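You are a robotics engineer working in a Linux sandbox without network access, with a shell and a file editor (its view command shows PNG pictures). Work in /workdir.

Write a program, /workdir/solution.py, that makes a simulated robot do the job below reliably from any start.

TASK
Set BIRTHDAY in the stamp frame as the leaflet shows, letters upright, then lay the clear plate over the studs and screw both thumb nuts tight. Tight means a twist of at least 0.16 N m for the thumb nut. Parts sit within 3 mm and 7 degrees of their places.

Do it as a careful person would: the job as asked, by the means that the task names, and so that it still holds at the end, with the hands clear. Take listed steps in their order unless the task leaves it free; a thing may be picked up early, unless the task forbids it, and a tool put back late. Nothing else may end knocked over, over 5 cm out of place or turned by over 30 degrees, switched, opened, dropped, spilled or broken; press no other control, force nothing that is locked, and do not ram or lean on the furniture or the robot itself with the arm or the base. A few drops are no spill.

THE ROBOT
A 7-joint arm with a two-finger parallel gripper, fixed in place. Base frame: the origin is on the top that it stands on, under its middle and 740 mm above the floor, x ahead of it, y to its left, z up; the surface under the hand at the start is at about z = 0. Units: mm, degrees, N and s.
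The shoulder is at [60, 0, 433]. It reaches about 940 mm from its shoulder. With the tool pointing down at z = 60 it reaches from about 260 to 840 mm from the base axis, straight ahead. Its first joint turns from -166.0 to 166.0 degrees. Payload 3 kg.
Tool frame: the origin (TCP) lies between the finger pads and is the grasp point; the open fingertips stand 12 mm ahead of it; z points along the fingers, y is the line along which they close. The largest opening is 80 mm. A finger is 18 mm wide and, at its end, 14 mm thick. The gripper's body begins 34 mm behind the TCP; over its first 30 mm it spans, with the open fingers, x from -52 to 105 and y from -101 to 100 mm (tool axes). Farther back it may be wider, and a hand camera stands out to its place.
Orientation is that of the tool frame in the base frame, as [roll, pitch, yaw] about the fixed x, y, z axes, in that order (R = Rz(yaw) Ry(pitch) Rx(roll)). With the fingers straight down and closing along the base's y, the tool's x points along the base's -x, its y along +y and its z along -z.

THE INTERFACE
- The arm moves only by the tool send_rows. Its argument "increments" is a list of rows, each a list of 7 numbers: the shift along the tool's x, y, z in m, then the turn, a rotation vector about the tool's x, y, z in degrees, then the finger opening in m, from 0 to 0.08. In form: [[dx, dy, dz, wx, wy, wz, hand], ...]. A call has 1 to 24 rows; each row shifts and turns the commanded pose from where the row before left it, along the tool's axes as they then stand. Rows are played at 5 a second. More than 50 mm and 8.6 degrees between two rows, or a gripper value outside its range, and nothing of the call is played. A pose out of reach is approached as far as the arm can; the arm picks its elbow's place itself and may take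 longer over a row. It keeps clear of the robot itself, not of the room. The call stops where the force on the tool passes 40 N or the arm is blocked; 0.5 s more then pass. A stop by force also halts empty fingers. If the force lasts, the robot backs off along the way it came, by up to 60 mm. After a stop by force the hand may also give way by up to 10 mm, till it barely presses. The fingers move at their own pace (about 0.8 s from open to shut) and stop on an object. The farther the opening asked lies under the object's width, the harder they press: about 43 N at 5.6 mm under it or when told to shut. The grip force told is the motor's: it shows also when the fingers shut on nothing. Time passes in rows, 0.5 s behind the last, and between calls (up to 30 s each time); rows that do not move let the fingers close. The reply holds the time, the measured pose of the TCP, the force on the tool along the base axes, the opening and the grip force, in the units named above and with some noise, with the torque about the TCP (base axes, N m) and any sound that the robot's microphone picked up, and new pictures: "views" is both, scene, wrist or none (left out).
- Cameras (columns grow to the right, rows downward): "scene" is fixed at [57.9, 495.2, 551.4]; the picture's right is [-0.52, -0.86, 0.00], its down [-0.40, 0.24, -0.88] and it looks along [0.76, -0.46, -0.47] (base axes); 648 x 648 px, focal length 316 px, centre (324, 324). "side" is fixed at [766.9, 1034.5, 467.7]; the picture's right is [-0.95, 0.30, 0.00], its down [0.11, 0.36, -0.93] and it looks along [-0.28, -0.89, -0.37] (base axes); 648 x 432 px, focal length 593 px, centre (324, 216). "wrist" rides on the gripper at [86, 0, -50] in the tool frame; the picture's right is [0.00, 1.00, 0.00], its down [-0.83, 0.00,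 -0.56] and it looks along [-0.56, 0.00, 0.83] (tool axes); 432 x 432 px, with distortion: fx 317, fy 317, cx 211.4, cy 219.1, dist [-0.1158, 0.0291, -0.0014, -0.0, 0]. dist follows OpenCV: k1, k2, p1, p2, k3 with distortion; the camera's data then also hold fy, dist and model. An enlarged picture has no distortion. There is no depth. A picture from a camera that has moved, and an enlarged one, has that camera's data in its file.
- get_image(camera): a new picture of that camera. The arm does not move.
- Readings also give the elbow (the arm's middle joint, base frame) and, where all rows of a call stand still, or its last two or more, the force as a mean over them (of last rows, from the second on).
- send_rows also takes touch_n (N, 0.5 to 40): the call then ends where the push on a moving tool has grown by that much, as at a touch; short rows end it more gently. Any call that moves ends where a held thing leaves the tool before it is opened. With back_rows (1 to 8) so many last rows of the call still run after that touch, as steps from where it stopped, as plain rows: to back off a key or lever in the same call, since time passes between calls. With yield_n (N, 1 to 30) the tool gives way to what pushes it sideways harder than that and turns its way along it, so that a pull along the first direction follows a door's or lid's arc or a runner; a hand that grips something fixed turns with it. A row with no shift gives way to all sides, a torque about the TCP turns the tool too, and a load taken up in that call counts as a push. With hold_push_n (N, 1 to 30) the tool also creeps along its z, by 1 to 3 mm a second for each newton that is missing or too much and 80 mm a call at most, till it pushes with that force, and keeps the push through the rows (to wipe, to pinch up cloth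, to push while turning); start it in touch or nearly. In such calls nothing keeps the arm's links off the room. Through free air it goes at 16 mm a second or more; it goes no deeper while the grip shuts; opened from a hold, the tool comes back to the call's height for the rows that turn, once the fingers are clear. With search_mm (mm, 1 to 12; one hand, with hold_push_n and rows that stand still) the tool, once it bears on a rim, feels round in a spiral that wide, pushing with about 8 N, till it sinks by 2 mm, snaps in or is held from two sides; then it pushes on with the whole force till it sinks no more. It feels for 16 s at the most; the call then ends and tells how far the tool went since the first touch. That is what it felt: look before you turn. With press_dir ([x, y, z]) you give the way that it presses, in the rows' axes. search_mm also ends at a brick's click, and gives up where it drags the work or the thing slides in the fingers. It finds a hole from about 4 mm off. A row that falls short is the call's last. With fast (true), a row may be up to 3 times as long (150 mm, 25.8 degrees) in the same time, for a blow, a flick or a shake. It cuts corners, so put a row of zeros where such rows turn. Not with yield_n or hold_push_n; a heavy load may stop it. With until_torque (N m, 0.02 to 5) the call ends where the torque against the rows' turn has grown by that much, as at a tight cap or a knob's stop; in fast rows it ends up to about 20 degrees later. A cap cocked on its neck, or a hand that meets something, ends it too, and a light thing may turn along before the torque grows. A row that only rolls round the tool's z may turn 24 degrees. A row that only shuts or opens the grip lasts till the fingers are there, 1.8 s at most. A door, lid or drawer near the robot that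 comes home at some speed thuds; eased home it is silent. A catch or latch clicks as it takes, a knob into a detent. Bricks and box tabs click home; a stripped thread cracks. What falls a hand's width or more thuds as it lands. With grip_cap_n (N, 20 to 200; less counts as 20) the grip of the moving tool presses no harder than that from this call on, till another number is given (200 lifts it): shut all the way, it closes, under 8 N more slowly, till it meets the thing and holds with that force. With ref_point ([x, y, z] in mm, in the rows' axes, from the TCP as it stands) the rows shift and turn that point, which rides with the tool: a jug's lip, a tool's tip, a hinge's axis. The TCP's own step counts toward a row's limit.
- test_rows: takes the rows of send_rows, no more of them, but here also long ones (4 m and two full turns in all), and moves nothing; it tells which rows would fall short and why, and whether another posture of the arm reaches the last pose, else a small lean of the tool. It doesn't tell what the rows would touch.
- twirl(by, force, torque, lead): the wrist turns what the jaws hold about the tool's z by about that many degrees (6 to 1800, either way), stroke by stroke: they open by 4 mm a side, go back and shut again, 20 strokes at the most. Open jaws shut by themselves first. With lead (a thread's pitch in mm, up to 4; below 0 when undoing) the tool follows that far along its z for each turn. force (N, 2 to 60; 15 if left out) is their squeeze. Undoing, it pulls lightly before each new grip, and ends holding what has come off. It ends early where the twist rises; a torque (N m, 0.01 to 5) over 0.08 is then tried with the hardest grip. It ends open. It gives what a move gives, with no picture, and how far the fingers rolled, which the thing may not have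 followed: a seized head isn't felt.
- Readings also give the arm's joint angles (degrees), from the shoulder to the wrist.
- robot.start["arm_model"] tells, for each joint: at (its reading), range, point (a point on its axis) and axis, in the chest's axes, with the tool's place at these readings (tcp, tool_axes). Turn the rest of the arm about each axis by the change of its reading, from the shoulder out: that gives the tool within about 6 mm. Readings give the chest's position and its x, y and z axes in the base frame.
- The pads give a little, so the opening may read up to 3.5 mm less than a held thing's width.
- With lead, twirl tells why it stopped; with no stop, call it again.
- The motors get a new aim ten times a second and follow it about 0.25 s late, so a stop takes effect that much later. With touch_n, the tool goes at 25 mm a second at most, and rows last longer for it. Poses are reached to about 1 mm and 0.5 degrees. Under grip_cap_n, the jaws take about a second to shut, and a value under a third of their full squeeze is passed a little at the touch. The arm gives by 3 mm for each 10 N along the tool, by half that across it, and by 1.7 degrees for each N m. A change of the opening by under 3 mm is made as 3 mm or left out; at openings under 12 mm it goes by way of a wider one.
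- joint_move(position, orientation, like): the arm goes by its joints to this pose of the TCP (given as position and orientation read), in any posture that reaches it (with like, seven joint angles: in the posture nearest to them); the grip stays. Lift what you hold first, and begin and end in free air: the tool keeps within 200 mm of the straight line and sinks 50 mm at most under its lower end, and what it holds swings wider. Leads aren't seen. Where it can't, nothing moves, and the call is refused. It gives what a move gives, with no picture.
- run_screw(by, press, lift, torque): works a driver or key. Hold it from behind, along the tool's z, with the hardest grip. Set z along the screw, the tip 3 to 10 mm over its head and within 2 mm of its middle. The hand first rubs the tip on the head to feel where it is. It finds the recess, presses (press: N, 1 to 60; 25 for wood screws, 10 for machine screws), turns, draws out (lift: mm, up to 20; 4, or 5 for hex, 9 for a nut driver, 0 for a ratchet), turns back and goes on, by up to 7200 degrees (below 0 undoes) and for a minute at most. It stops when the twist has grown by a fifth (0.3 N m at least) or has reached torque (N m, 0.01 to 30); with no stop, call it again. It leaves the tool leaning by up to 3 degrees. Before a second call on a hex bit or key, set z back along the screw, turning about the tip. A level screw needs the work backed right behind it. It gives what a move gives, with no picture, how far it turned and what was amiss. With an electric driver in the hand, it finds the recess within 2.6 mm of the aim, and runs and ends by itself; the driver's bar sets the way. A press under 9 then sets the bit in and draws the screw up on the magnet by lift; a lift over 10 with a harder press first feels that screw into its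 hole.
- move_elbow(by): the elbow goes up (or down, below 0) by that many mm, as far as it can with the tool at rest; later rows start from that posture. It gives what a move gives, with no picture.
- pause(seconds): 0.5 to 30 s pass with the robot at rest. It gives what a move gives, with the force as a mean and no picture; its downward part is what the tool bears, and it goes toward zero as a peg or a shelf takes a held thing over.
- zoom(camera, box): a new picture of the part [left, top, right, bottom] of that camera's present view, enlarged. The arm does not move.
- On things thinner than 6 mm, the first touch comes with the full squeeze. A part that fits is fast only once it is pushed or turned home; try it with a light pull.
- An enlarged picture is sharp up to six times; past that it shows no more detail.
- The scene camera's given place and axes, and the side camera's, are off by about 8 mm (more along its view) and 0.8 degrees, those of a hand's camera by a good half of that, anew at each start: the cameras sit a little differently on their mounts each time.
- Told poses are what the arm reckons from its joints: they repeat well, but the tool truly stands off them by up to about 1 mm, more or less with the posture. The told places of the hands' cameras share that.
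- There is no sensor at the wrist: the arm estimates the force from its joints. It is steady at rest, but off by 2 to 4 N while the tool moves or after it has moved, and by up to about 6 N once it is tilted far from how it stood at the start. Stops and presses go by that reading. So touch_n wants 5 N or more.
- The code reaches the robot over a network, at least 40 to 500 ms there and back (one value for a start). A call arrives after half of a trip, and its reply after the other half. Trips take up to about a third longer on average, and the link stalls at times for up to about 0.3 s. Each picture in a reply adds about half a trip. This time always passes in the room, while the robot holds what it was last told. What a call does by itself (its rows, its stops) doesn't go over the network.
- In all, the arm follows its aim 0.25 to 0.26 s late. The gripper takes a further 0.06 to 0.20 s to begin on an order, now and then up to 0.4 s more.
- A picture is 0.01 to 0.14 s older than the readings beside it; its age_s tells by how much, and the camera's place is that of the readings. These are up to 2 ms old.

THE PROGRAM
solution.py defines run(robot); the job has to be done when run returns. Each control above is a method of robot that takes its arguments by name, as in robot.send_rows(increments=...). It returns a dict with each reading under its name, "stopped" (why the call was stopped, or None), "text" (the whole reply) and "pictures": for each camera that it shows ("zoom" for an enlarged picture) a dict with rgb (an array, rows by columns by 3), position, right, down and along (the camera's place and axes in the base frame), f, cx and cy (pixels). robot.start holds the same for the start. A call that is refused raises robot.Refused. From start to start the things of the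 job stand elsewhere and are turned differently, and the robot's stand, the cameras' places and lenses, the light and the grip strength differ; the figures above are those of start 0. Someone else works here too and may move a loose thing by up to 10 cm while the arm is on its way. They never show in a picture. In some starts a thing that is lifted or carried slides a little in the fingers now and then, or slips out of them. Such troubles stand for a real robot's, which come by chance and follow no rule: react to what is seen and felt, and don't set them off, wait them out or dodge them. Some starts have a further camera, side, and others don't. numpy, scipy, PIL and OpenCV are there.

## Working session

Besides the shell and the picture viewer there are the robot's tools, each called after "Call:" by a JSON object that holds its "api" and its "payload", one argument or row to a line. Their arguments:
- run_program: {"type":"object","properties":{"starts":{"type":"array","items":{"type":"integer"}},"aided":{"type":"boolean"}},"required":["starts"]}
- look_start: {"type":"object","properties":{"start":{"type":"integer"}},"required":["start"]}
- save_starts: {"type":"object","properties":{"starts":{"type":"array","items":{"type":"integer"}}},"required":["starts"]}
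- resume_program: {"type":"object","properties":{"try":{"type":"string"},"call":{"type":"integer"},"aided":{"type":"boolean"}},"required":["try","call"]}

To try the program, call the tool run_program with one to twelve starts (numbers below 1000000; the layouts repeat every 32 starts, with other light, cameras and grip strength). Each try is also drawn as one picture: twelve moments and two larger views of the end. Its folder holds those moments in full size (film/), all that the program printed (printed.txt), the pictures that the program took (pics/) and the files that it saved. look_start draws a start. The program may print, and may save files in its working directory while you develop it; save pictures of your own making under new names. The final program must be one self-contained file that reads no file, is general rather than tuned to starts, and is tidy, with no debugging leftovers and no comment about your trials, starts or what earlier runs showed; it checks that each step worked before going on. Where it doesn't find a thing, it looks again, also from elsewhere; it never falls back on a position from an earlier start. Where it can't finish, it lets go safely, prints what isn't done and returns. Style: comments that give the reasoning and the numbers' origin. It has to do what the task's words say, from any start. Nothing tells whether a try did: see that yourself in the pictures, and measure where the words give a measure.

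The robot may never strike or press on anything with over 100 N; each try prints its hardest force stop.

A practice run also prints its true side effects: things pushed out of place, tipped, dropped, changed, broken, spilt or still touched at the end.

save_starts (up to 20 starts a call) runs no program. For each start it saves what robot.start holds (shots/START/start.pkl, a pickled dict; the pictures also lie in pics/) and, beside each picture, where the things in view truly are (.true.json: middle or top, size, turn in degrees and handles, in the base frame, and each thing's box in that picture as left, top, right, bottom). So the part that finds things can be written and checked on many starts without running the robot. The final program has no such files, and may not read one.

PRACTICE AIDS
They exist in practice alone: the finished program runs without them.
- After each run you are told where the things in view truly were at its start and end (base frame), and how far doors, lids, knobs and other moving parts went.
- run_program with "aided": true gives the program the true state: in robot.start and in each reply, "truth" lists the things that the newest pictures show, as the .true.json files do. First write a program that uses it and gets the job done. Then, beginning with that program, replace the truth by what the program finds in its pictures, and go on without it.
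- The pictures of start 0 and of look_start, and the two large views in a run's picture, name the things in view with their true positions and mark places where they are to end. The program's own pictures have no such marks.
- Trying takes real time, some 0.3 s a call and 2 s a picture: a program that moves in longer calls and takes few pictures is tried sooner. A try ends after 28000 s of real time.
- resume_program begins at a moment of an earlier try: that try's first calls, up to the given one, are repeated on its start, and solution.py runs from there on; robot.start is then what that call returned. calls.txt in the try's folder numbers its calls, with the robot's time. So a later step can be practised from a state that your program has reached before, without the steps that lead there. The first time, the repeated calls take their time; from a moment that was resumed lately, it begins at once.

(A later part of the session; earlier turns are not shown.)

```bash
cd /workdir && cat src/a_base.py src/b_arm.py
```

```text
"""Sets BIRTHDAY in the stamp frame, lays the clear plate over the studs and tightens both nuts."""
import collections
import functools
import itertools

import cv2
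import numpy as np
from scipy.ndimage import map_coordinates
from scipy.optimize import least_squares
from scipy.spatial import KDTree
from scipy.spatial.transform import Rotation

# Lengths are in mm and angles in degrees. A pose is a 4 x 4 matrix.

# ---------------------------------------------------------------- the kit
# Sizes are measured on the parts. The frame's axes: x along the row from socket 1 to 8, y away
# from the printed numbers, origin in the middle of its top face.
FRAME_SIZE = (210.0, 44.0, 16.5)
FRAME_TOP = 28.5                    # above the table, when it sits in its holder
HOLDER_RIM, POCKET_DEPTH = 22.0, 10.0
SOCKET_SIZE = (13.0, 17.0)
SOCKET_X = (np.arange(8) - 3.5) * 17.0
STUD_X = 86.5
# Heights above the frame's top: of its collars and studs, and of the tops of the mounted parts.
COLLAR_TOP, STUD_TOP = 12.2, 26.7
PEG_TOP, PLATE_TOP, NUT_TOP = 12.5, COLLAR_TOP + 6, COLLAR_TOP + 20
PEG_HEIGHT = 33.0

UP = np.array([0.0, 0.0, 1.0])
# Sets of motions that a fit may change: shifts along x, y, z are 0 to 2, turns about them 3 to 5.
ALL, LEVEL, UPRIGHT = [0, 1, 2, 3, 4, 5], [0, 1, 5], [0, 1, 2, 5]


class Trouble(Exception):
    """A step didn't work; the message tells what was seen or felt."""


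# ---------------------------------------------------------------- poses
def pose(at=(0, 0, 0), turn=None):
    T = np.eye(4)
    T[:3, 3] = at
    if turn is not None:
        T[:3, :3] = turn
    return T


def rotvec(vector):
    return cv2.Rodrigues(np.radians(np.array(vector, float)))[0]


def rot(axis, angle):
    return rotvec(np.eye(3)['xyz'.index(axis)] * angle)


def turn_between(A, B):
    """The rotation vector from A to B, in A's axes."""
    return Rotation.from_matrix(A[:3, :3].T @ B[:3, :3]).as_rotvec(degrees=True)


def flat(x, y, z, yaw):
    return pose((x, y, z), rot('z', yaw))


def yaw_of(T):
    return np.degrees(np.arctan2(T[1, 0], T[0, 0]))


def shifted(T, by):
    return pose(T[:3, 3] + by, T[:3, :3])


def at_height(T, z):
    return pose((*T[:2, 3], z), T[:3, :3])


def tilt_of(T):
    """The angle between a pose's z and the vertical, up or down."""
    return np.degrees(np.arccos(min(abs(T[2, 2]), 1.0)))


def apply(T, points):
    return np.asarray(points, float) @ T[:3, :3].T + T[:3, 3]


inv = np.linalg.inv
norm = np.linalg.norm


def unit(v):
    return v / np.maximum(norm(v, axis=-1, keepdims=True), 1e-9)


def wrap(angle, low=-180.0):
    return (angle - low) % 360.0 + low


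def corners(low, high):
    return np.array(list(itertools.product(*zip(low, high))), float)


# ---------------------------------------------------------------- pictures
class View:
    """A picture and its camera. `mount` corrects the camera's told pose, in its own axes."""

    def __init__(self, picture, mount=None):
        self.rgb = np.ascontiguousarray(picture['rgb'])
        axes = np.column_stack([picture[k] for k in ('right', 'down', 'along')])
        self.told = pose(picture['position'], Rotation.from_matrix(axes).as_matrix())
        self.T = self.told if mount is None else self.told @ mount
        self.f = picture['f']
        # The told centre counts from a pixel's corner; arrays count from its middle.
        self.centre = np.array([picture['cx'], picture['cy']]) - 0.5
        self.k1, self.k2 = picture.get('dist', (0, 0))[:2]
        self.size = np.array(self.rgb.shape[1::-1])
        self.hidden = np.zeros(self.rgb.shape[:2], np.uint8)   # where the fingers are
        self.gain = np.ones(3)                                 # takes out the colour cast

    @property
    def eye(self):
        return self.T[:3, 3]

    def colours(self):
        """The picture without its colour cast and grain."""
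        return cv2.GaussianBlur((self.rgb * self.gain).astype(np.float32), (0, 0), 0.8) + 1

    def project(self, points, T=None):
        T = self.T if T is None else T
        q = (np.asarray(points, float) - T[:3, 3]) @ T[:3, :3]
        xy = q[..., :2] / np.maximum(q[..., 2:], 1.0)
        if self.k1:
            r2 = np.minimum((xy ** 2).sum(-1, keepdims=True), 2.0)
            xy = xy * (1 + self.k1 * r2 + self.k2 * r2 ** 2)
        return xy * self.f + self.centre

    def rays(self, pixels):
        seen = xy = (np.asarray(pixels, float) - self.centre) / self.f
        for _ in range(8 if self.k1 else 0):
            r2 = (xy ** 2).sum(-1, keepdims=True)
            xy = seen / (1 + self.k1 * r2 + self.k2 * r2 ** 2)
        return np.concatenate([xy, np.ones_like(xy[..., :1])], -1) @ self.T[:3, :3].T

    def on_level(self, pixels, z):
        ray = self.rays(pixels)
        return self.eye + ray * (z - self.eye[2]) / np.minimum(ray[..., 2:], -1e-3)

    def scale(self, point):
        """Pixels per mm at that point."""
        return self.f / max((point - self.eye) @ self.T[:3, 2], 1.0)

    def shows(self, pixels, border=2):
        inside = ((pixels >= border) & (pixels <= self.size - 1 - border)).all(-1)
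        at = np.clip(np.round(pixels), 0, self.size - 1).astype(int)
        return inside & (self.hidden[at[..., 1], at[..., 0]] == 0)

    def box_round(self, points, margin, T=None):
        """The square to enlarge for these points and `margin` mm round them, or None."""
        T = self.T if T is None else T
        points = np.atleast_2d(points)
        pixels = self.project(points, T)
        spare = margin * self.f / max(np.mean((points - T[:3, 3]) @ T[:3, 2]), 30)
        low, high = (np.clip(p, 0, self.size) for p in (pixels.min(0) - spare, pixels.max(0) + spare))
        if (high - low).min() < 8:
            return None
        # An enlargement is sharp up to six times.
        half = np.clip((high - low).max(), self.size.max() / 6, self.size.min()) / 2
        middle = np.clip((low + high) / 2, half, self.size - half)
        return [int(round(v)) for v in (*(middle - half), *(middle + half))]

    def outline(self, points):
        """Mask of the convex body with these corners."""
        mask = np.zeros_like(self.hidden)
        pixels = np.clip(self.project(points), -5000, 5000)
        cv2.fillConvexPoly(mask, cv2.convexHull(np.round(pixels * 8).astype(np.int32)), 1, shift=3)
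        return mask

    def flatten(self, T, half, step, image=None):
        """The plane z = 0 of T as a map, rows along its y and columns along its x, with the
        mask of what the picture shows of it."""
        image = self.rgb if image is None else image
        x, y = (np.arange(-round(h / step), round(h / step) + 1) * step for h in half)
        grid = np.stack(np.broadcast_arrays(x[None, :], y[:, None], 0.0), -1)
        pixels = self.project(apply(T, grid)).astype(np.float32)
        blur = 0.4 * step * self.scale(T[:3, 3])
        if 0.6 < blur < 6:
            image = cv2.GaussianBlur(image, (0, 0), blur)
        return (cv2.remap(image, pixels, None, cv2.INTER_LINEAR, borderMode=cv2.BORDER_REPLICATE),
                self.shows(pixels, 0))


def edge_offsets(view, image, points, tangents, outward, reach, signed):
    """Looks across model edges, `reach` mm either way, for the sharpest step in `image`.

    With `signed`, only steps that get brighter going outward count. Returns which points found
    one, where it lies, the pixel normals and the slopes as a share of the brightness there."""
    at = view.project(points)
    along = unit(view.project(points + 0.1 * tangents) - at)
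    normal = along[:, ::-1] * (1, -1)
    normal *= np.where(((view.project(points + 0.1 * outward) - at) * normal).sum(1) < 0, -1, 1)[:, None]
    span = max(2.5, reach * view.scale(points.mean(0)))
    steps = np.arange(-np.ceil(span * 2) - 2, np.ceil(span * 2) + 3) / 2
    line = at[:, None] + steps[None, :, None] * normal[:, None]
    # Five parallel lines are averaged against the grain of the picture.
    wide = (line[None] + np.arange(-2, 3)[:, None, None, None] * along[None, :, None]).astype(np.float32)
    values = np.mean([cv2.remap(image, w, None, cv2.INTER_LINEAR, borderMode=cv2.BORDER_REPLICATE)
                      for w in wide], 0).reshape(len(at), len(steps), -1)
    slope = np.gradient(cv2.GaussianBlur(values, (7, 1), 1.4).reshape(values.shape), axis=1) * 2
    slope = slope[..., 0] if signed else norm(slope, axis=2)
    # Of two like steps the nearer one wins.
    best = (slope * (1 - 0.4 * (steps / steps[-1]) ** 2))[:, 2:-2].argmax(1) + 2
    rows = np.arange(len(at))
    for _ in range(2):
        best = np.clip(best + np.sign(slope[rows, best + 1] - slope[rows, best - 1]).astype(int)
                       * (np.maximum(slope[rows, best + 1], slope[rows, best - 1]) > slope[rows, best]),
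                       1, len(steps) - 2)
    before, peak, after = (slope[rows, best + k] for k in (-1, 0, 1))
    shift = steps[best] + np.clip(0.25 * (after - before) / np.maximum(2 * peak - before - after, 1e-6), -0.5, 0.5)
    found = at + shift[:, None] * normal
    ok = (peak >= np.maximum(before, after)) & (peak > 0) & view.shows(at, 4) & view.shows(found, 4)
    return ok, found, normal, peak / (values[rows, best].mean(1) + 12)


def placed_edges(T, edges):
    return apply(T, edges[:, 0]), edges[:, 1] @ T[:3, :3].T, edges[:, 2] @ T[:3, :3].T


def moved(T, x):
    """The pose after a shift x[:3] and a turn x[3:], both along its own axes."""
    return T @ pose(x[:3], rotvec(x[3:]))


def fit_views(sights, T, free, reaches, signed=False, faint=0.015):
    """Moves a model until its edges lie on steps in the pictures.

    A sight is a view, its image and the edges that it shows, as rows of point, tangent and outward
    normal. `free` lists which of the six motions of moved() may change. Returns the pose and the
    share of the shown edges that were met."""
    met = 0.0
    for reach in reaches:
        steps, shown = [], 0
        for view, image, edges in sights:
            points, tangents, outward = placed_edges(T, edges)
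            ok, found, normal, strength = edge_offsets(view, image, points, tangents, outward, reach, signed)
            ok &= strength > faint
            shown += view.shows(view.project(points), 4).sum()
            if ok.sum() >= 12:
                steps.append((view, edges[ok, 0], found[ok], normal[ok], view.scale(points[ok].mean(0))))
        if not steps:
            return T, 0.0

        def misses(values):
            tried = moved(T, np.eye(6)[:, free] @ values)
            # The faint pull towards the guess settles motions that the edges leave open.
            return np.concatenate([((view.project(apply(tried, points)) - found) * normal).sum(1) / scale
                                   for view, points, found, normal, scale in steps] + [0.01 * values])

        fit = least_squares(misses, np.zeros(len(free)), loss='cauchy', f_scale=0.3 * reach, max_nfev=12)
        T = moved(T, np.eye(6)[:, free] @ fit.x)
        # An edge is met within 0.35 mm or a pixel; several views agree to some 0.6 mm only.
        met = (abs(fit.fun[:-len(free)]) < max(0.35 if len(sights) == 1 else 0.6, 1 / steps[0][-1])).sum() / shown
    return T, met


def fit_edges(view, image, T, edges, *arguments, **options):
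    return fit_views([(view, image, edges)], T, *arguments, **options)


def red_image(view):
    """The red channel, in which wood is brightest against holes, ink and the black holder."""
    return view.rgb[..., 0].astype(np.float32)


# ---------------------------------------------------------------- the arm
SHOULDER = np.array([60.0, 0.0, 433.0])
ARM_SPAN = (232.0, 712.0)   # shoulder to wrist: 223 folded and 719 stretched, less a reserve
UPPER_ARM, FOREARM = 326.6, 392.8
WRIST_BACK, WRIST_ASIDE = 207.0, 88.0   # the wrist's place from the TCP, by the arm model
ROLL_RANGE = (-200.0, 110.0)            # the last joint's range, less 9 degrees a side
CAMERA = np.array([86.0, 0.0, -50.0])   # in the tool's axes
DOWN = np.diag([-1.0, 1.0, -1.0])       # fingers down, camera towards the base's -x
OUT_OF_REACH = 'a pose was out of reach'


def azimuth(point):
    return np.degrees(np.arctan2(point[1] - SHOULDER[1], point[0] - SHOULDER[0]))


def radius(point):
    return norm(point[:2] - SHOULDER[:2])


def polar(r, angle, z):
    return np.array([*(SHOULDER[:2] + r * rot('z', angle)[:2, 0]), z])


def within(point, near, far):
    """The point, moved towards or away from the first joint's axis into that ring."""
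    return polar(np.clip(radius(point), near, far), azimuth(point), point[2])


def hand(yaw, pitch=0.0):
    """The tool's axes: the camera looks towards `yaw`; `pitch` swings the fingers to its side."""
    return rot('z', yaw) @ DOWN @ rot('y', pitch)


def lean_and_roll(T):
    """Splits the tool's axes into a lean from the vertical and about the last joint's angle."""
    axis = np.cross(-UP, T[:3, 2])
    lean = unit(axis) * np.degrees(np.arctan2(norm(axis), -T[2, 2]))
    yaw = yaw_of(rotvec(-lean) @ T[:3, :3] @ DOWN)
    # The gap in the joint's range lies round 135 degrees.
    return lean, wrap(azimuth(T[:3, 3]) - yaw, -225.0)


def wrist_of(T):
    """Where the wrist is when it stands aside towards the shoulder, as in a long reach."""
    axis = T[:3, 2]
    back = T[:3, 3] - WRIST_BACK * axis
    # Close to the base the offset still points at the first joint's axis, not up.
    aim = np.array([*SHOULDER[:2], back[2] + 0.25 * (SHOULDER[2] - back[2])]) - back
    return back + WRIST_ASIDE * unit(aim - (aim @ axis) * axis)


def nominal_joints(T):
    """About the joint angles for this pose with the elbow at its top."""
    wrist = wrist_of(T)
    span = np.clip(norm(wrist - SHOULDER), 100, 719)

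    def corner(a, b, opposite):
        return np.degrees(np.arccos((a * a + b * b - opposite * opposite) / (2 * a * b)))

    # The elbow stands 82.5 mm aside, so the links' lines are 14.6 and 12.1 degrees off their axes.
    shoulder = np.degrees(np.arctan2(radius(wrist), wrist[2] - SHOULDER[2])) - corner(UPPER_ARM, span, FOREARM) - 14.6
    elbow = 206.7 - corner(UPPER_ARM, FOREARM, span)
    outward = np.degrees(np.arctan2(T[:3, 2] @ rot('z', azimuth(wrist))[:, 0], -T[2, 2]))
    return [azimuth(wrist), shoulder, 0.0, elbow, 0.0, 180 - outward - shoulder - elbow, lean_and_roll(T)[1]]


def reserve(T):
    """How many mm the arm is from being fully stretched or folded, or from its own column. A degree
    to the stop of the wrist's bend (-33 degrees, less a reserve) counts as 3 mm."""
    span = norm(wrist_of(T) - SHOULDER)
    if span > 450:
        return ARM_SPAN[1] - span
    # The robot keeps the fingers 180 mm, the camera 160 and the hand's ends 105 from the column's axis.
    near = [radius(p) for p in apply(T, [(0, 0, 0), CAMERA, (0, -101, -35), (0, 101, -35)])] - np.array([180, 165, 110, 110])
    return min(span - ARM_SPAN[0], 3 * (nominal_joints(T)[5] + 28), *near)


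def line(A, B, step, angle=6.0):
    """Poses on the straight way from A to B, at most `step` mm and `angle` degrees apart."""
    turn, way = turn_between(A, B), B[:3, 3] - A[:3, 3]
    n = int(max(1, np.ceil(norm(way) / step), np.ceil(norm(turn) / angle)))
    return [pose(A[:3, 3] + way * k / n, A[:3, :3] @ rotvec(turn * k / n)) for k in range(1, n + 1)]


def reachable(T, spare=0.0):
    """The pose, moved along the radius as little as it takes to bring it within reach."""
    for _ in range(40):
        if reserve(T) >= spare:
            break
        at = T[:3, 3]
        T = pose(polar(radius(at) + (-6 if radius(at) > 500 else 6), azimuth(at), at[2]), T[:3, :3])
    return T


def sweep(A, B):
    """Poses from A to B: on the straight line, but round the base, within reach, and with the
    last joint kept off the gap in its range."""
    def coordinates(T):
        lean, roll = lean_and_roll(T)
        return np.array([*T[:3, 3], roll, *(rot('z', -azimuth(T[:3, 3])) @ lean)])

    a, b = coordinates(A), coordinates(B)
    length = norm((b - a)[:2])
    t = np.linspace(0, 1, 101)
    c = a + (b - a) * t[:, None]
    # The hand is 100 mm wide a side, and the stand reaches 80 mm beyond the first joint's axis.
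    least = np.minimum(300, np.minimum(radius(a) + 0.6 * length * t, radius(b) + 0.6 * length * (1 - t)))
    angle = np.array([azimuth(p) for p in c])
    at = np.array([polar(max(radius(p), r), q, p[2]) for p, r, q in zip(c, least, angle)])
    if abs(angle[-1] - angle[0]) > 120:
        angle = np.linspace(angle[0], angle[-1], len(t))
        at = np.array([polar(radius(p), q, p[2]) for p, q in zip(at, angle)])
    # A row may hold 50 mm and 8.6 degrees.
    turn = abs(np.diff(angle - c[:, 3])) + norm(np.diff(c[:, 4:], axis=0), axis=1) \
        + abs(np.diff(angle)) * np.radians(norm(c[1:, 4:], axis=1))
    cost = np.r_[0, np.cumsum(np.maximum(norm(np.diff(at, axis=0), axis=1) / 44, turn / 8) + 1e-6)]
    # Start and end are eased; the middle is then 1.2 times as fast as the mean.
    n = int(np.ceil(1.2 * cost[-1]))
    k = np.arange(1, n) / n
    table = np.column_stack([at, angle, c[:, 3:]])
    poses = []
    for done in cost[-1] * (k - 0.2 * np.sin(2 * np.pi * k) / (2 * np.pi)):
        row = [np.interp(done, cost, column) for column in table.T]
        poses.append(reachable(pose(row[:3], rotvec(rot('z', row[3]) @ row[5:]) @ hand(row[3] - row[4]))))
    return poses + [B]


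def finger_corners(gap, side, grow=0.0):
    """One finger as two convex bodies in the tool's axes: its tip, and the shank that spreads."""
    y = gap / 2
    tip = corners((-9 - grow, y - grow, -7), (9 + grow, y + 14 + grow, 12 + grow))
    shank = np.vstack([corners((-9 - grow, y + 5 - grow, -5), (9 + grow, y + 14 + grow, -5)),
                       corners((-11 - grow, y + 8 - grow, -37), (11 + grow, y + 26 + grow, -22))])
    return [body * (1, side, 1) for body in (tip, shank)]


class Arm:
    """Sends rows, keeps track of the commanded pose, and takes the hand camera's pictures."""

    def __init__(self, robot):
        self.robot = robot
        self.mount = np.eye(4)
        self.gain = np.ones(3)
        self.opening = 80.0
        self.note(robot.start)
        self.aim = self.T
        self.blank = View(robot.start['pictures']['wrist'])
        self.camera = pose(CAMERA, (inv(self.T) @ self.blank.told)[:3, :3])     # as told, in the tool's axes

    def note(self, reply):
        self.reply = reply
        self.T = pose(reply['position'], Rotation.from_euler('xyz', reply['orientation'], degrees=True).as_matrix())
        self.gap = reply['finger_gap']
        self.stop = reply['stopped']
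        self.settled = False

    def rows(self, poses):
        """The rows to these poses, and the pose they end at. The robot rounds a row to 0.1 mm and
        0.01 degrees, so each row makes up for the rounding of those before it."""
        rows, last = [], self.aim
        for T in poses:
            shift, turn = np.round((inv(last) @ T)[:3, 3], 1), np.round(turn_between(last, T), 2)
            rows.append([float(v) for v in (*shift / 1000, *turn, self.opening / 1000)])
            last = moved(last, np.r_[shift, turn])
        return rows, last

    def play(self, poses, opening=None, **options):
        """Goes through the poses. Returns False where the robot stopped on the way."""
        if opening is not None:
            self.opening = float(np.clip(opening, 0, 80))
        limits = np.array([49.0, 8.5]) * (3 if options.get('fast') else 1)
        poses = [T for A, B in zip([self.aim] + poses, poses) for T in line(A, B, *limits)]
        calls = int(np.ceil(len(poses) / 24))
        for part in np.array_split(np.arange(len(poses)), calls):
            rows, self.aim = self.rows([poses[i] for i in part])
            self.note(self.robot.send_rows(increments=rows, **options))
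            if not self.stop and any(key.startswith('out of reach') for key in self.reply):
                self.stop = OUT_OF_REACH
            if self.stop:
                self.aim = self.T
                return False
        return True

    def straight(self, T, step=20.0, rest=0, **options):
        return self.play(line(self.aim, T, step) + [T] * rest, **options)

    def follow(self, poses, opening=None):
        """A long way through free air."""
        for part in np.array_split(np.arange(len(poses)), int(np.ceil(len(poses) / 24))):
            if not self.play([poses[i] for i in part], opening):
                return False
            self.straighten()
        return True

    def swing(self, T, rest=1):
        return self.follow(sweep(self.aim, T) + [T] * rest)

    def rise(self, by, **options):
        return self.straight(shifted(self.aim, by * UP), 15, **options)

    def trim(self, T, tolerance=0.2):
        """Goes to the pose and takes out the millimetre or so that the joints' friction leaves."""
        if not self.straight(T, 10, 1):
            return False
        for _ in range(3):
            miss = T[:3, 3] - self.T[:3, 3]
            if norm(miss) < tolerance and norm(turn_between(T, self.T)) < 2 * tolerance:
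                break
            if norm(miss) > 4:
                self.stop = 'it stays %.0f mm off its aim' % norm(miss)
                self.aim = self.T
                return False
            aim = pose(self.aim[:3, 3] + 0.8 * miss, self.aim[:3, :3] @ rotvec(0.8 * turn_between(self.T, T)))
            if not self.play([aim, aim]):
                return False
        return True

    def feel_down(self, depth, touch=7.0, slow=()):
        """Goes down till the hand or its load touches. Between the two depths `slow` it creeps,
        since a stop takes effect 0.25 s late. Returns how far it went."""
        start, done, poses = self.T[2, 3], 0.0, []
        while done < depth:
            done = min(depth, done + (1.2 if slow and slow[0] - 3 < done < slow[1] else 4.0))
            poses.append(shifted(self.aim, -done * UP))
        self.play(poses, touch_n=touch)
        return start - self.T[2, 3]

    def straighten(self):
        """Turns of the hand drag the elbow sideways, till joints end at their stops."""
        if abs(self.reply['joint angles'][2]) > 38:
            self.note(self.robot.move_elbow(by=80))

    @property
    def twisted(self):
        """Where the wrist is about straight, rolls of the hand go into the forearm and stay there."""
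        angles = self.reply['joint angles']
        return abs(angles[2]) > 80 or abs(angles[4]) > (80 if tilt_of(self.T) < 10 else 125)

    def untwist(self, T):
        """Goes to the pose in the plain posture. The hand may swing 200 mm aside and 50 mm down."""
        angles = Rotation.from_matrix(T[:3, :3]).as_euler('xyz', degrees=True)
        try:
            self.note(self.robot.joint_move(position=T[:3, 3].tolist(), orientation=angles.tolist(),
                                            like=[float(q) for q in nominal_joints(T)]))
            self.aim = self.T
        except self.robot.Refused:
            pass    # the present posture may serve, too

    def grip(self, opening, **options):
        return self.play([self.aim], opening, **options)

    def settle(self):
        if not self.settled:
            self.note(self.robot.pause(seconds=0.5))
            self.settled = True

    def seen(self, picture):
        """A picture's told place and the tool's differ by about 1 mm. The hand is steered by the
        tool's, so the camera's is reckoned from that."""
        view = View(picture)
        view.told[:3, 3] = self.T[:3, 3] + view.told[:3, :3] @ self.camera[:3, :3].T @ self.camera[:3, 3]
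        view.T = view.told @ self.mount
        view.gain = self.gain
        for side in (-1, 1):
            for body in finger_corners(self.gap, side, 0.7 if self.calibrated else 5.0):
                view.hidden |= view.outline(apply(self.T, body))
        return view

    @property
    def calibrated(self):
        return not np.array_equal(self.mount, np.eye(4))

    def picture(self):
        self.settle()
        return self.seen(self.robot.get_image(camera='wrist')['pictures']['wrist'])

    def zoom(self, points, margin):
        """An enlarged picture of these points and `margin` mm round them, or None."""
        self.settle()
        box = self.blank.box_round(points, margin, self.T @ self.camera @ self.mount)
        return box and self.seen(self.robot.zoom(camera='wrist', box=box)['pictures']['zoom'])


def looking_at(point, axes, distance, slant):
    """The tool pose from which the camera sees the point `slant` degrees off the fingers' way."""
    return pose(point - axes @ (CAMERA + distance * rot('y', -slant)[:, 2]), axes)


def vantage(point, roll, distance, slant, low=90.0):
    """A pose to look at the point from, leaning only as far as the reach asks for."""
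    angle = azimuth(point)
    for lean in (0, 10, 20, 30) if radius(point) > 500 else (0, -10, -20):
        T = looking_at(point, rotvec(rot('z', angle)[:, 1] * -lean) @ hand(angle - roll), distance, slant)
        T[2, 3] = max(T[2, 3], low)
        if reserve(T) >= 25:
            break
    return reachable(T, 25)
```

```bash
cd /workdir && cat src/c_frame.py src/d_parts.py
```

```text
# ---------------------------------------------------------------- seeing the frame
def socket(frame, k, lift=0.0):
    """The pose of a peg that is `lift` mm over its seat in socket k."""
    return frame @ pose((SOCKET_X[k], 0, PEG_TOP + lift))


def rectangle_edges(x, width, depth, z=0.0, spacing=2.0, inset=1.8):
    """Points on a level rectangle's sides, with their tangents and outward normals."""
    rows = []
    for side in (-1, 1):
        for t in np.linspace(inset - width / 2, width / 2 - inset, int(width / spacing)):
            rows.append((x + t, side * depth / 2, z, 1, 0, 0, 0, side, 0))
        for t in np.linspace(inset - depth / 2, depth / 2 - inset, int(depth / spacing)):
            rows.append((x + side * width / 2, t, z, 0, 1, 0, side, 0, 0))
    return np.array(rows, float).reshape(-1, 3, 3)


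def circle_edges(r, z=0.0, sign=1, x=0.0):
    return np.stack([RING * r + (x, 0, z), np.cross(UP, RING), sign * RING], 1)


RING = np.array([rot('z', a)[:, 0] for a in range(0, 360, 10)])
# The rims are rounded, so that a socket looks 0.1 mm smaller than it is.
SOCKET_EDGES = [rectangle_edges(x, SOCKET_SIZE[0] - 0.1, SOCKET_SIZE[1] - 0.1) for x in SOCKET_X]


def pattern_matches(image, shown, pattern, angles, count):
    """The best matches of a pattern, a function of x and y in cells that is NaN outside it, on a
    map. Returns (correlation, column, row, angle), best first."""
    shown = shown.astype(np.float32)
    image = (image - np.median(image[shown > 0])) * shown
    paint, reach = pattern
    y, x = np.mgrid[-reach:reach + 1, -reach:reach + 1]
    best, best_angle = np.full(image.shape, -1.0), np.zeros(image.shape)

    def total(values, kernel):
        return cv2.filter2D(values, -1, kernel, borderType=cv2.BORDER_CONSTANT)

    for angle in angles:
        c, s = rot('z', angle)[:2, 0]
        kernel = paint(c * x + s * y, c * y - s * x)
        inside = np.isfinite(kernel).astype(np.float32)
        kernel = np.nan_to_num(kernel - np.nanmean(kernel)).astype(np.float32)
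        n = inside.sum()
        spread = np.maximum(total(image ** 2, inside) - total(image, inside) ** 2 / n, 0.002 * n)
        score = total(image, kernel) / np.sqrt(spread * (kernel ** 2).sum()) * shown
        best_angle[score > best] = angle
        best = np.maximum(best, score)
    found = []
    for _ in range(count):
        row, column = np.unravel_index(best.argmax(), best.shape)
        found.append((best[row, column], column, row, best_angle[row, column]))
        cv2.circle(best, (int(column), int(row)), reach, -1, -1)
    return found


def socket_pattern(step):
    """The row of dark sockets in its wooden bar, from above."""
    def paint(x, y):
        x, y = abs(x) * step, abs(y) * step
        hole = (y < 8.5) & (x < 66) & (abs(x % 17 - 8.5) < 6.5)
        return np.where((x < 78) & (y < 20), -1.0 * hole, np.nan)

    return paint, int(82 / step)


def frame_candidates(view):
    """Places in a wide picture that look like the row of sockets, with their scores."""
    step, half = 2.0, 1000
    image, shown = view.flatten(pose(UP * FRAME_TOP), (half, half), step, np.log(red_image(view) + 12))
    axis = np.arange(-half, half + 1, step)
    x, y = np.meshgrid(axis, axis)
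    # Farther than 4 mm a pixel the sockets merge; beyond 1 m they would be out of reach.
    shown &= (np.hypot(x, y) < half) & (np.hypot(np.hypot(x - view.eye[0], y - view.eye[1]), view.eye[2]) < 4 * view.f)
    if shown.sum() < 2000:
        return []
    left, top, width, height = cv2.boundingRect(shown.astype(np.uint8))
    part = np.s_[top:top + height, left:left + width]
    return [(score, flat(axis[left + column], axis[top + row], FRAME_TOP, angle)) for score, column, row, angle
            in pattern_matches(image[part], shown[part], socket_pattern(step), range(0, 180, 4), 3) if score > 0.55]


def match_sockets(view, guess, slack, turn):
    """Finds the row of sockets within `slack` mm and `turn` degrees of the guess, or None."""
    step = 1.0
    log = np.log(red_image(view) + 12)
    matches = []
    # A camera's told place may be 15 mm off along its view, which changes the row's seen length.
    for farther in (-14, -7, 0, 7, 14):
        level = shifted(guess, farther * unit(guess[:3, 3] - view.eye))
        image, shown = view.flatten(level, (84 + slack, 30 + slack), step, log)
        if shown.mean() < 0.2:
            return None
        score, column, row, angle = pattern_matches(
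            image, shown, socket_pattern(step), np.arange(-turn, turn + 1, 1.5), 1)[0]
        matches.append((score, level @ flat((column - image.shape[1] // 2) * step, (row - len(image) // 2) * step, 0, angle)))
    score, T = max(matches, key=lambda match: match[0])
    # A plain dark stripe scores up to 0.65, too; only the sockets ripple with their pitch.
    strip = view.flatten(T, (68, 5), step, log)[0].mean(0)
    strip -= strip.mean()
    ripple = abs(strip @ np.exp(2j * np.pi * np.arange(len(strip)) * step / 17)) ** 2 * 2 / len(strip)
    return T if score > 0.65 and ripple > 0.3 * (strip @ strip) else None


def numbers_in_front(views, T):
    """The frame's pose, turned so that the printed numbers lie at -y."""
    ink = 0.0
    for view in views:
        image, shown = view.flatten(T, (64, 19), 0.25, np.log(red_image(view) + 12))
        # The numbers stand 11 to 19 mm from the middle; bare wood is even at their size.
        detail = np.maximum(cv2.GaussianBlur(image, (0, 0), 8) - cv2.GaussianBlur(image, (0, 0), 1), 0)
        both = shown[:28] & shown[::-1][:28]
        ink += ((detail[:28] - detail[::-1][:28]) * both).sum()
    return T if ink > 0 else T @ flat(0, 0, 0, 180)


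def fit_mount(views, T):
    """Fits the frame's pose and the camera's true mounting to views from several sides.

    Returns the two poses and the mean miss in mm."""
    edges = np.vstack(SOCKET_EDGES)
    images = [red_image(view) for view, _ in views]
    sightings = []
    # Each view first finds the edges by itself, starting from its own match.
    for (view, guess), image in zip(views, images):
        guess, _ = fit_edges(view, image, guess, edges, ALL, (2.0, 1.2, 0.6), True, 0.03)
        ok, found, normal, strength = edge_offsets(view, image, *placed_edges(guess, edges), 0.5, True)
        ok &= strength > 0.03
        sightings.append((view, edges[ok, 0], found[ok], normal[ok], view.scale(T[:3, 3])))

    def unpack(x):
        return T @ flat(*x[:4]), pose(x[4:7], rotvec(x[7:]))

    def misses(x):
        frame, mount = unpack(x)
        parts = [((view.project(apply(frame, points), view.told @ mount) - found) * normal).sum(1) / scale
                 for view, points, found, normal, scale in sightings]
        # A pose is told to some 0.3 mm, which a view's points share: hence the heavy weight on
        # the frame's known height.
        return np.concatenate(parts + [np.full(60, frame[2, 3] - FRAME_TOP)])

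    fit = least_squares(misses, np.zeros(10), loss='soft_l1', f_scale=0.3)
    return (*unpack(fit.x), np.median(abs(fit.fun)))


def refit_frame(view, T, filled, capped, free):
    """Fits the frame to its empty sockets, to the collars that no nut caps, and to those sides of
    its top that stand out against the holder. Returns its pose and the share of the edges met."""
    def shown(edges, covers):
        mask = np.max([view.hidden] + [view.outline(apply(T, body)) for body in covers], 0)
        pixels = view.project(apply(T, edges[:, 0]))
        at = np.clip(np.round(pixels), 0, view.size - 1).astype(int)
        return edges[view.shows(pixels, 4) & (mask[at[:, 1], at[:, 0]] == 0)]

    sides = rectangle_edges(0, FRAME_SIZE[0] - 0.1, FRAME_SIZE[1] - 0.1, spacing=3.0)
    sides = sides[((apply(inv(T), view.eye) - sides[:, 0]) * sides[:, 2]).sum(1) < 0]
    sides[:, 2] *= -1
    nuts = [NUT * 1.1 + (x, 0, z) for x in capped for z in (NUT_TOP, STUD_TOP + 14)]
    studs = [corners((x - 3, -3, COLLAR_TOP), (x + 3, 3, STUD_TOP + 1)) for x in (-STUD_X, STUD_X)]
    collars = [corners((x - 9, -9, 0), (x + 9, 9, COLLAR_TOP + 1)) for x in (-STUD_X, STUD_X)]
    heads = [HEAD * 1.1 + (SOCKET_X[k], 0, 13) for k in filled]
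    edges = np.vstack([shown(np.vstack([sides] + [SOCKET_EDGES[k] for k in range(8) if k not in filled]),
                             nuts + studs + collars + heads),
                       shown(np.vstack([circle_edges(8, COLLAR_TOP, x=x) for x in (-STUD_X, STUD_X)]), nuts + studs)])
    if len(edges) < 20:
        return T, 0.0
    # Sockets and holder are darker than the wood; what the collars mirror may be of any colour.
    if len(filled) < 8:
        return fit_edges(view, red_image(view), T, edges, free, (2.5, 1.2, 0.6), True, 0.01)
    return fit_edges(view, view.colours(), T, edges, free, (1.8, 1.0, 0.6), faint=0.006)


# ---------------------------------------------------------------- seeing the loose parts
# The origin of a peg, a nut and the plate is the middle of its top face. A peg's y is its letter's up.
HEAD = corners((-8, -11, -12), (8, 11, 0))
STEM = corners((-6, -8, -30), (6, 8, -12))
RUBBER = corners((-4.5, -6.5, -33), (4.5, 6.5, -30))
NUT = np.vstack([RING * r - UP * depth for r, depth in ((12, 0), (12, 10), (7, 14))])
PLATE = corners((-100, -15, -6), (100, 15, 0))
PLATE_HOLE, NUT_BORE, NUT_RIM = 4.0, 3.2, 12.0

# Hue from, hue to and least saturation, with the table balanced to TABLE_COLOUR. The wood of the
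# table, rack and board has hues of 27 to 37 degrees at saturations under 0.58.
TABLE_COLOUR = np.array([1.15, 1.0, 0.79])
PAINT = {'B': (351, 369, 0.27), 'I': (10, 23, 0.53), 'R': (37, 65, 0.56), 'T': (85, 140, 0.27),
         'H': (150, 200, 0.25), 'D': (208, 252, 0.2), 'A': (255, 313, 0.17), 'Y': (316, 350, 0.22),
         'nut': (31, 60, 0.62)}
ALIKE = {'R': 'nut', 'nut': 'R'}    # brass and yellow paint
DARK_INK = 'IRY'
# Middle lines of the letters' strokes as x, y pairs, traced from the pegs.
POST = (-3.42, -5, -3.42, 8)
STROKES = {
    'B': (POST, (-3.4, 6.2, 1.2, 6.2, 2.6, 5.7, 3.15, 4.4, 2.6, 2.8, 1, 1.95, -3.4, 1.95),
          (1, 1.95, 3, 1.2, 3.75, -0.45, 3.1, -2.1, 1.3, -2.7, -3.4, -2.7)),
    'I': ((0, -5, 0, 8),),
    'R': (POST, (-3.4, 6.2, 1.2, 6.2, 2.8, 5.5, 3.4, 3.8, 2.8, 2.1, 1.2, 1.35, -3.4, 1.35), (1.1, 1.2, 4.5, -4.4)),
    'T': ((0, -5, 0, 6), (-3.6, 6.2, 3.6, 6.2)),
    'H': (POST, (3.42, -5, 3.42, 8), (-3.4, 1.9, 3.4, 1.9)),
    'D': (POST, (-3.4, 6.2, 0, 6.2, 2.3, 5.3, 3.5, 3.5, 3.8, 1.75, 3.5, 0, 2.3, -1.8, 0, -2.7, -3.4, -2.7)),
    'A': ((-4.5, -4.7, 0, 7.6, 4.5, -4.7), (-2.5, 0, 2.5, 0)),
    'Y': ((0, -5, 0, 1.4), (-4.3, 8, 0, 1.4, 4.3, 8))}


def ink_depth(letter, x, y):
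    """How many mm a point of a peg's top lies inside the ink; below 0 outside it."""
    # Upright strokes are 2.2 mm thick and level ones 1.75.
    p = np.stack([x, y * 1.26], -1)[..., None, :]
    lines = [np.reshape(stroke, (-1, 2)) * (1, 1.26) for stroke in STROKES[letter]]
    a, b = np.vstack([s[:-1] for s in lines]), np.vstack([s[1:] for s in lines])
    t = np.clip(((p - a) * (b - a)).sum(-1) / ((b - a) ** 2).sum(-1), 0, 1)
    depth = np.minimum(1.1 - norm(p - a - t[..., None] * (b - a), axis=-1).min(-1), 5.3 - abs(y - 1.75))
    return np.maximum(depth, np.minimum(4.85 - abs(x), 0.8 - abs(y + 7.35)))    # the underline


@functools.cache
def ink_edges(letter):
    y, x = np.mgrid[-10:10:0.05, -7:7:0.05]
    outlines, _ = cv2.findContours((ink_depth(letter, x, y) > 0).astype(np.uint8), cv2.RETR_LIST, cv2.CHAIN_APPROX_NONE)
    p = np.vstack([outline[::10, 0] for outline in outlines]) * 0.05 - (7, 10)
    inward = np.stack([ink_depth(letter, *(p + d).T) - ink_depth(letter, *(p - d).T) for d in 0.15 * np.eye(2)], 1)
    straight = norm(inward, axis=1) > 0.27
    outward = np.pad(-unit(inward), ((0, 0), (0, 1)))
    points = np.pad(p, ((0, 0), (0, 1))) + outward * ink_depth(letter, *p.T)[:, None]
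    return np.stack([points, np.cross(UP, outward), outward], 1)[straight]


def paint_image(view, letter):
    """Brighter on a peg's paint than on its ink."""
    colours = view.colours()
    return colours.max(2) if letter in DARK_INK else 300 - colours.min(2)


def paint_mask(view, kind):
    hue, saturation, value = cv2.split(cv2.cvtColor(view.colours(), cv2.COLOR_RGB2HSV))
    low, high, least = PAINT[kind]
    return ((wrap(hue, low) < high) & (saturation > least) & (value > 30) & (view.hidden == 0)).astype(np.uint8)


def paint_spots(view, kind, height=20.0):
    """Where patches of that paint lie which are about the size of a peg's head or a nut."""
    size = max(1, int(3 * view.scale(view.on_level(view.centre, height))))
    mask = cv2.morphologyEx(paint_mask(view, kind), cv2.MORPH_CLOSE, np.ones((size + 1, size + 1), np.uint8))
    mask = cv2.morphologyEx(mask, cv2.MORPH_OPEN, np.ones((size | 1, size | 1), np.uint8))
    count, labels, stats, middles = cv2.connectedComponentsWithStats(mask)
    spots = []
    for k in range(1, count):
        point = view.on_level(middles[k], height)
        if 60 < stats[k, cv2.CC_STAT_AREA] / view.scale(point) ** 2 < 1600:
            spots.append((point, (labels == k).astype(np.uint8)))
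    return spots


def read_letter(view, letter, near, slack, tinted=False):
    """The pose of an upright peg with that letter within `slack` mm of `near`, or None. Its paint
    has to match, too, unless it may be tinted by the plate."""
    step = 0.5
    image = paint_image(view, letter)
    level = pose(near)
    face, shown = view.flatten(level, (slack + 13, slack + 13), step, image / 100)
    painted = view.flatten(level, (slack + 13, slack + 13), step, paint_mask(view, letter).astype(np.float32))[0]
    if not shown.any():
        return None
    y, x = np.mgrid[-10:10.1:0.25, -7:7.1:0.25]
    glyph = np.clip(-2 * ink_depth(letter, x, y), -1, 1)

    def paint(u, v):
        return map_coordinates(glyph, [(v * step + 10) * 4, (u * step + 7) * 4], order=1, cval=np.nan)

    for score, column, row, angle in pattern_matches(face, shown, (paint, int(12.5 / step)), range(0, 360, 8), 2):
        # Glare can bleach the top, but then some side of the head still shows its paint.
        bare = painted[max(row - 30, 0):row + 30, max(column - 30, 0):column + 30].mean() < 0.03
        if score < 0.6 or bare and not tinted:
            continue
        T = level @ flat((column - len(face) // 2) * step, (row - len(face) // 2) * step, 0, angle)
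        T, met = fit_edges(view, image, T, ink_edges(letter), UPRIGHT, (1.0, 0.7, 0.5), True, 0.004)
        if met > 0.8:
            return T
    return None


WAYS = np.array([rot('z', a)[:2, 0] for a in np.arange(0, 360, 7.5)])


def extents(pixels):
    """How far a shape reaches in each of 48 ways. That describes its convex outline."""
    return (pixels @ WAYS.T).max(-2)


def triangulate(views, pixels):
    """The point that is nearest to the rays through these pixels."""
    across = [np.eye(3) - np.outer(ray, ray) for view, at in zip(views, pixels) for ray in [unit(view.rays(at))]]
    return np.linalg.solve(sum(across), sum(A @ view.eye for A, view in zip(across, views)))


def outline_fits(sights, body, orientations):
    """Poses in which a convex body's outline is like the masks' in these views, best first.

    The masks' middles tell where it is, so nothing is assumed about what it rests on."""
    views = [view for view, _ in sights]
    seen = [extents(cv2.convexHull(cv2.findNonZero(mask))[:, 0].astype(float)) + 0.4 for _, mask in sights]
    middle = triangulate(views, [reach @ WAYS / (len(WAYS) / 2) for reach in seen])
    own = body - body.mean(0)

    def misses(points):
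        return np.concatenate([(extents(view.project(points)) - reach) / view.scale(middle)
                               for view, reach in zip(views, seen)], -1)

    left = orientations[np.argsort(abs(misses(own @ orientations.transpose(0, 2, 1) + middle)).mean(1))]
    while len(left):
        T = pose(middle, left[0])
        fit = least_squares(lambda x: np.r_[misses(apply(moved(T, x), own)), 0.05 * x], np.zeros(6),
                            loss='soft_l1', f_scale=0.4, max_nfev=15)
        yield moved(T, fit.x) @ pose(-body.mean(0))
        # Those within 30 degrees of it would end the same.
        left = left[(left[:, :, 2] @ left[0][:, 2] < 0.87) | (abs(left[:, :, 1] @ left[0][:, 1]) < 0.87)]


def peg_edges(view, T, creases=True):
    """The edges of a peg's head and stem that the camera sees. They are rounded, so that those
    between two seen faces, the creases, are less exact than its outline."""
    eye = apply(inv(T), view.eye)
    boxes = [(body.min(0) + 0.05, body.max(0) - 0.05) for body in (HEAD, STEM)]
    rows = []
    for (low, high), other in zip(boxes, boxes[::-1]):
        for along, (i, j) in enumerate(((1, 2), (2, 0), (0, 1))):
            for a, b in itertools.product((-1, 1), repeat=2):
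                points = np.tile(low, (8, 1))
                points[:, along] = np.linspace(low[along] + 1.2, high[along] - 1.2, 8)
                points[:, i], points[:, j] = (high if a > 0 else low)[i], (high if b > 0 else low)[j]
                faces = int(a * (eye - points[0])[i] > 0) + int(b * (eye - points[0])[j] > 0)
                if faces == 0 or faces == 2 and not creases:
                    continue
                ray = eye - points + 1e-6
                ends = np.sort([(other[0] - 0.3 - points) / ray, (other[1] + 0.3 - points) / ray], 0)
                covered = np.maximum(ends[0].max(1), 0) < ends[1].min(1)
                rows += [(p, np.eye(3)[along], np.cross(np.eye(3)[along], eye - p) / 100) for p in points[~covered]]
    return np.array(rows)


def nut_edges(view, T):
    """The rims and sides of the nut's head, boss and bore that the camera sees."""
    eye = apply(inv(T), view.eye)
    near = RING @ eye > 12
    if eye[2] < -5:
        return np.vstack([circle_edges(NUT_RIM, -10), circle_edges(NUT_BORE, -14, -1), circle_edges(7, -14),
                          circle_edges(NUT_RIM)[near]])
    aside = unit(np.cross(UP, eye))
    boss = np.vstack([circle_edges(7, -14)[near], [(7 * side * aside - z * UP, UP, side * aside)
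                                                   for side in (-1, 1) for z in np.arange(10.5, 13.6, 0.5)]])
    # The head hides the points whose rays pass its lower face.
    passing = boss[:, 0] + (eye - boss[:, 0]) * (-10 - boss[:, 0, 2:]) / (eye[2] - boss[:, 0, 2:])
    # Seen from less than 12 degrees above, the bore is too thin a slit.
    bore = circle_edges(NUT_BORE, 0, -1)[:len(RING) * (unit(eye)[2] > 0.2)]
    return np.vstack([circle_edges(NUT_RIM), bore, circle_edges(NUT_RIM, -10)[near], boss[norm(passing[:, :2], axis=1) > 12.5]])


def upright_nut(view, near, slack):
    """The pose of an upright nut within `slack` mm of `near`, or None. It is found by its dark
    bore, since glare can bleach the brass."""
    step = 0.5
    level = pose(near)
    image, shown = view.flatten(level, (slack + 12, slack + 12), step, np.log(red_image(view) + 12))
    if not shown.any():
        return None

    def paint(x, y):
        r = np.hypot(x, y) * step
        return np.where(r < 10, -1.0 * (r < NUT_BORE), np.nan)

    for score, column, row, _ in pattern_matches(image, shown, (paint, int(11 / step)), [0], 3):
        if score > 0.5:
            T = level @ pose(((column - len(image) // 2) * step, (row - len(image) // 2) * step, 0))
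            T, met = fit_edges(view, view.colours(), T, nut_edges(view, T), [0, 1, 2], (2.0, 1.2, 0.7), faint=0.008)
            if met > 0.8:
                return T
    return None


def redness(view):
    """The same in light and shade. It is high on the rack and the board, and low on the plate."""
    colours = view.colours()
    return 100 * np.log(colours[..., 0] / colours[..., 1]) + 100


def slab_edges(view, T, edges, thickness):
    """A slab's outline, from the edges of its top: the sides that face the camera end at their foot."""
    eye, edges = apply(inv(T), view.eye), edges.copy()
    edges[(((eye - edges[:, 0]) * edges[:, 2]).sum(1) > 0) == (eye[2] > 0), 0, 2] = -thickness
    return edges


PLATE_EDGES = np.vstack([rectangle_edges(0, 200, 30, spacing=2.5)]
                        + [circle_edges(PLATE_HOLE, 0, -1, x)[::2] for x in (-STUD_X, STUD_X)])


def fit_plate(views, T, free, reaches):
    images = [redness(view) for view in views]
    for reach in reaches:
        T, met = fit_views([(view, image, slab_edges(view, T, PLATE_EDGES, 6)) for view, image in zip(views, images)],
                           T, free, (reach,), True, 0.003)
    return T, met


def match_plate(view, near, slack, least=0.55):
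    """The rough pose of the plate, lying level within `slack` mm of the point `near`, or None."""
    step, rim = 2.0, 10.0
    image, shown = view.flatten(pose(near - 3 * UP), (slack + 115, slack + 115), step, -redness(view) / 100)
    if not shown.any():
        return None

    def paint(x, y):
        out = np.maximum(abs(x) * step - 100, abs(y) * step - 15)
        return np.where(out < rim, 1.0 * (out < 0), np.nan)

    score, column, row, angle = pattern_matches(image, shown, (paint, int(115 / step)), range(0, 180, 3), 1)[0]
    return pose(near) @ flat((column - len(image) // 2) * step, (row - len(image) // 2) * step, 0, angle) if score > least else None


def level_plate(view, near, slack):
    """The pose of the plate, lying level within `slack` mm of the point `near`, or None."""
    T = match_plate(view, near, slack)
    if T is None:
        return None
    # With an end out of view, the match may be far off along the plate; its holes tell the rest.
    T, met = max((fit_plate([view], T @ pose((x, 0, 0)), UPRIGHT, (4.0, 2.0, 1.0)) for x in range(-24, 25, 6)),
                 key=lambda fit: fit[1])
    return T if met > 0.5 else None


def leaning_plate(views, near):
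    """The pose of the plate however it lies, from views from several sides, or None."""
    matches = {view: T for view in views for T in [match_plate(view, near, 60, 0.35)] if T is not None}
    if len(matches) < 2:
        return None
    first = next(iter(matches.values()))[:3, 0]
    a, b = (triangulate(matches, [view.project(apply(T, (x * np.sign(T[:3, 0] @ first), 0, -3))) for view, T in matches.items()])
            for x in (-100, 100))
    along, across = unit(b - a), unit(np.cross(UP, b - a))
    axes = np.column_stack([along, across, np.cross(along, across)])
    T, met = max((fit_plate(views, pose((a + b) / 2, axes @ rot('x', roll)) @ pose(3 * UP), ALL, (10.0, 6.0, 3.0, 1.5))
                  for roll in (0, -25, 25, -55, 55)), key=lambda fit: fit[1])
    dbg('   leaning plate', apply(T, (0, 0, -3)), yaw_of(T), 'tilt %.1f met %.2f' % (tilt_of(T), met), len(matches))
    return T if met > 0.45 else None
```

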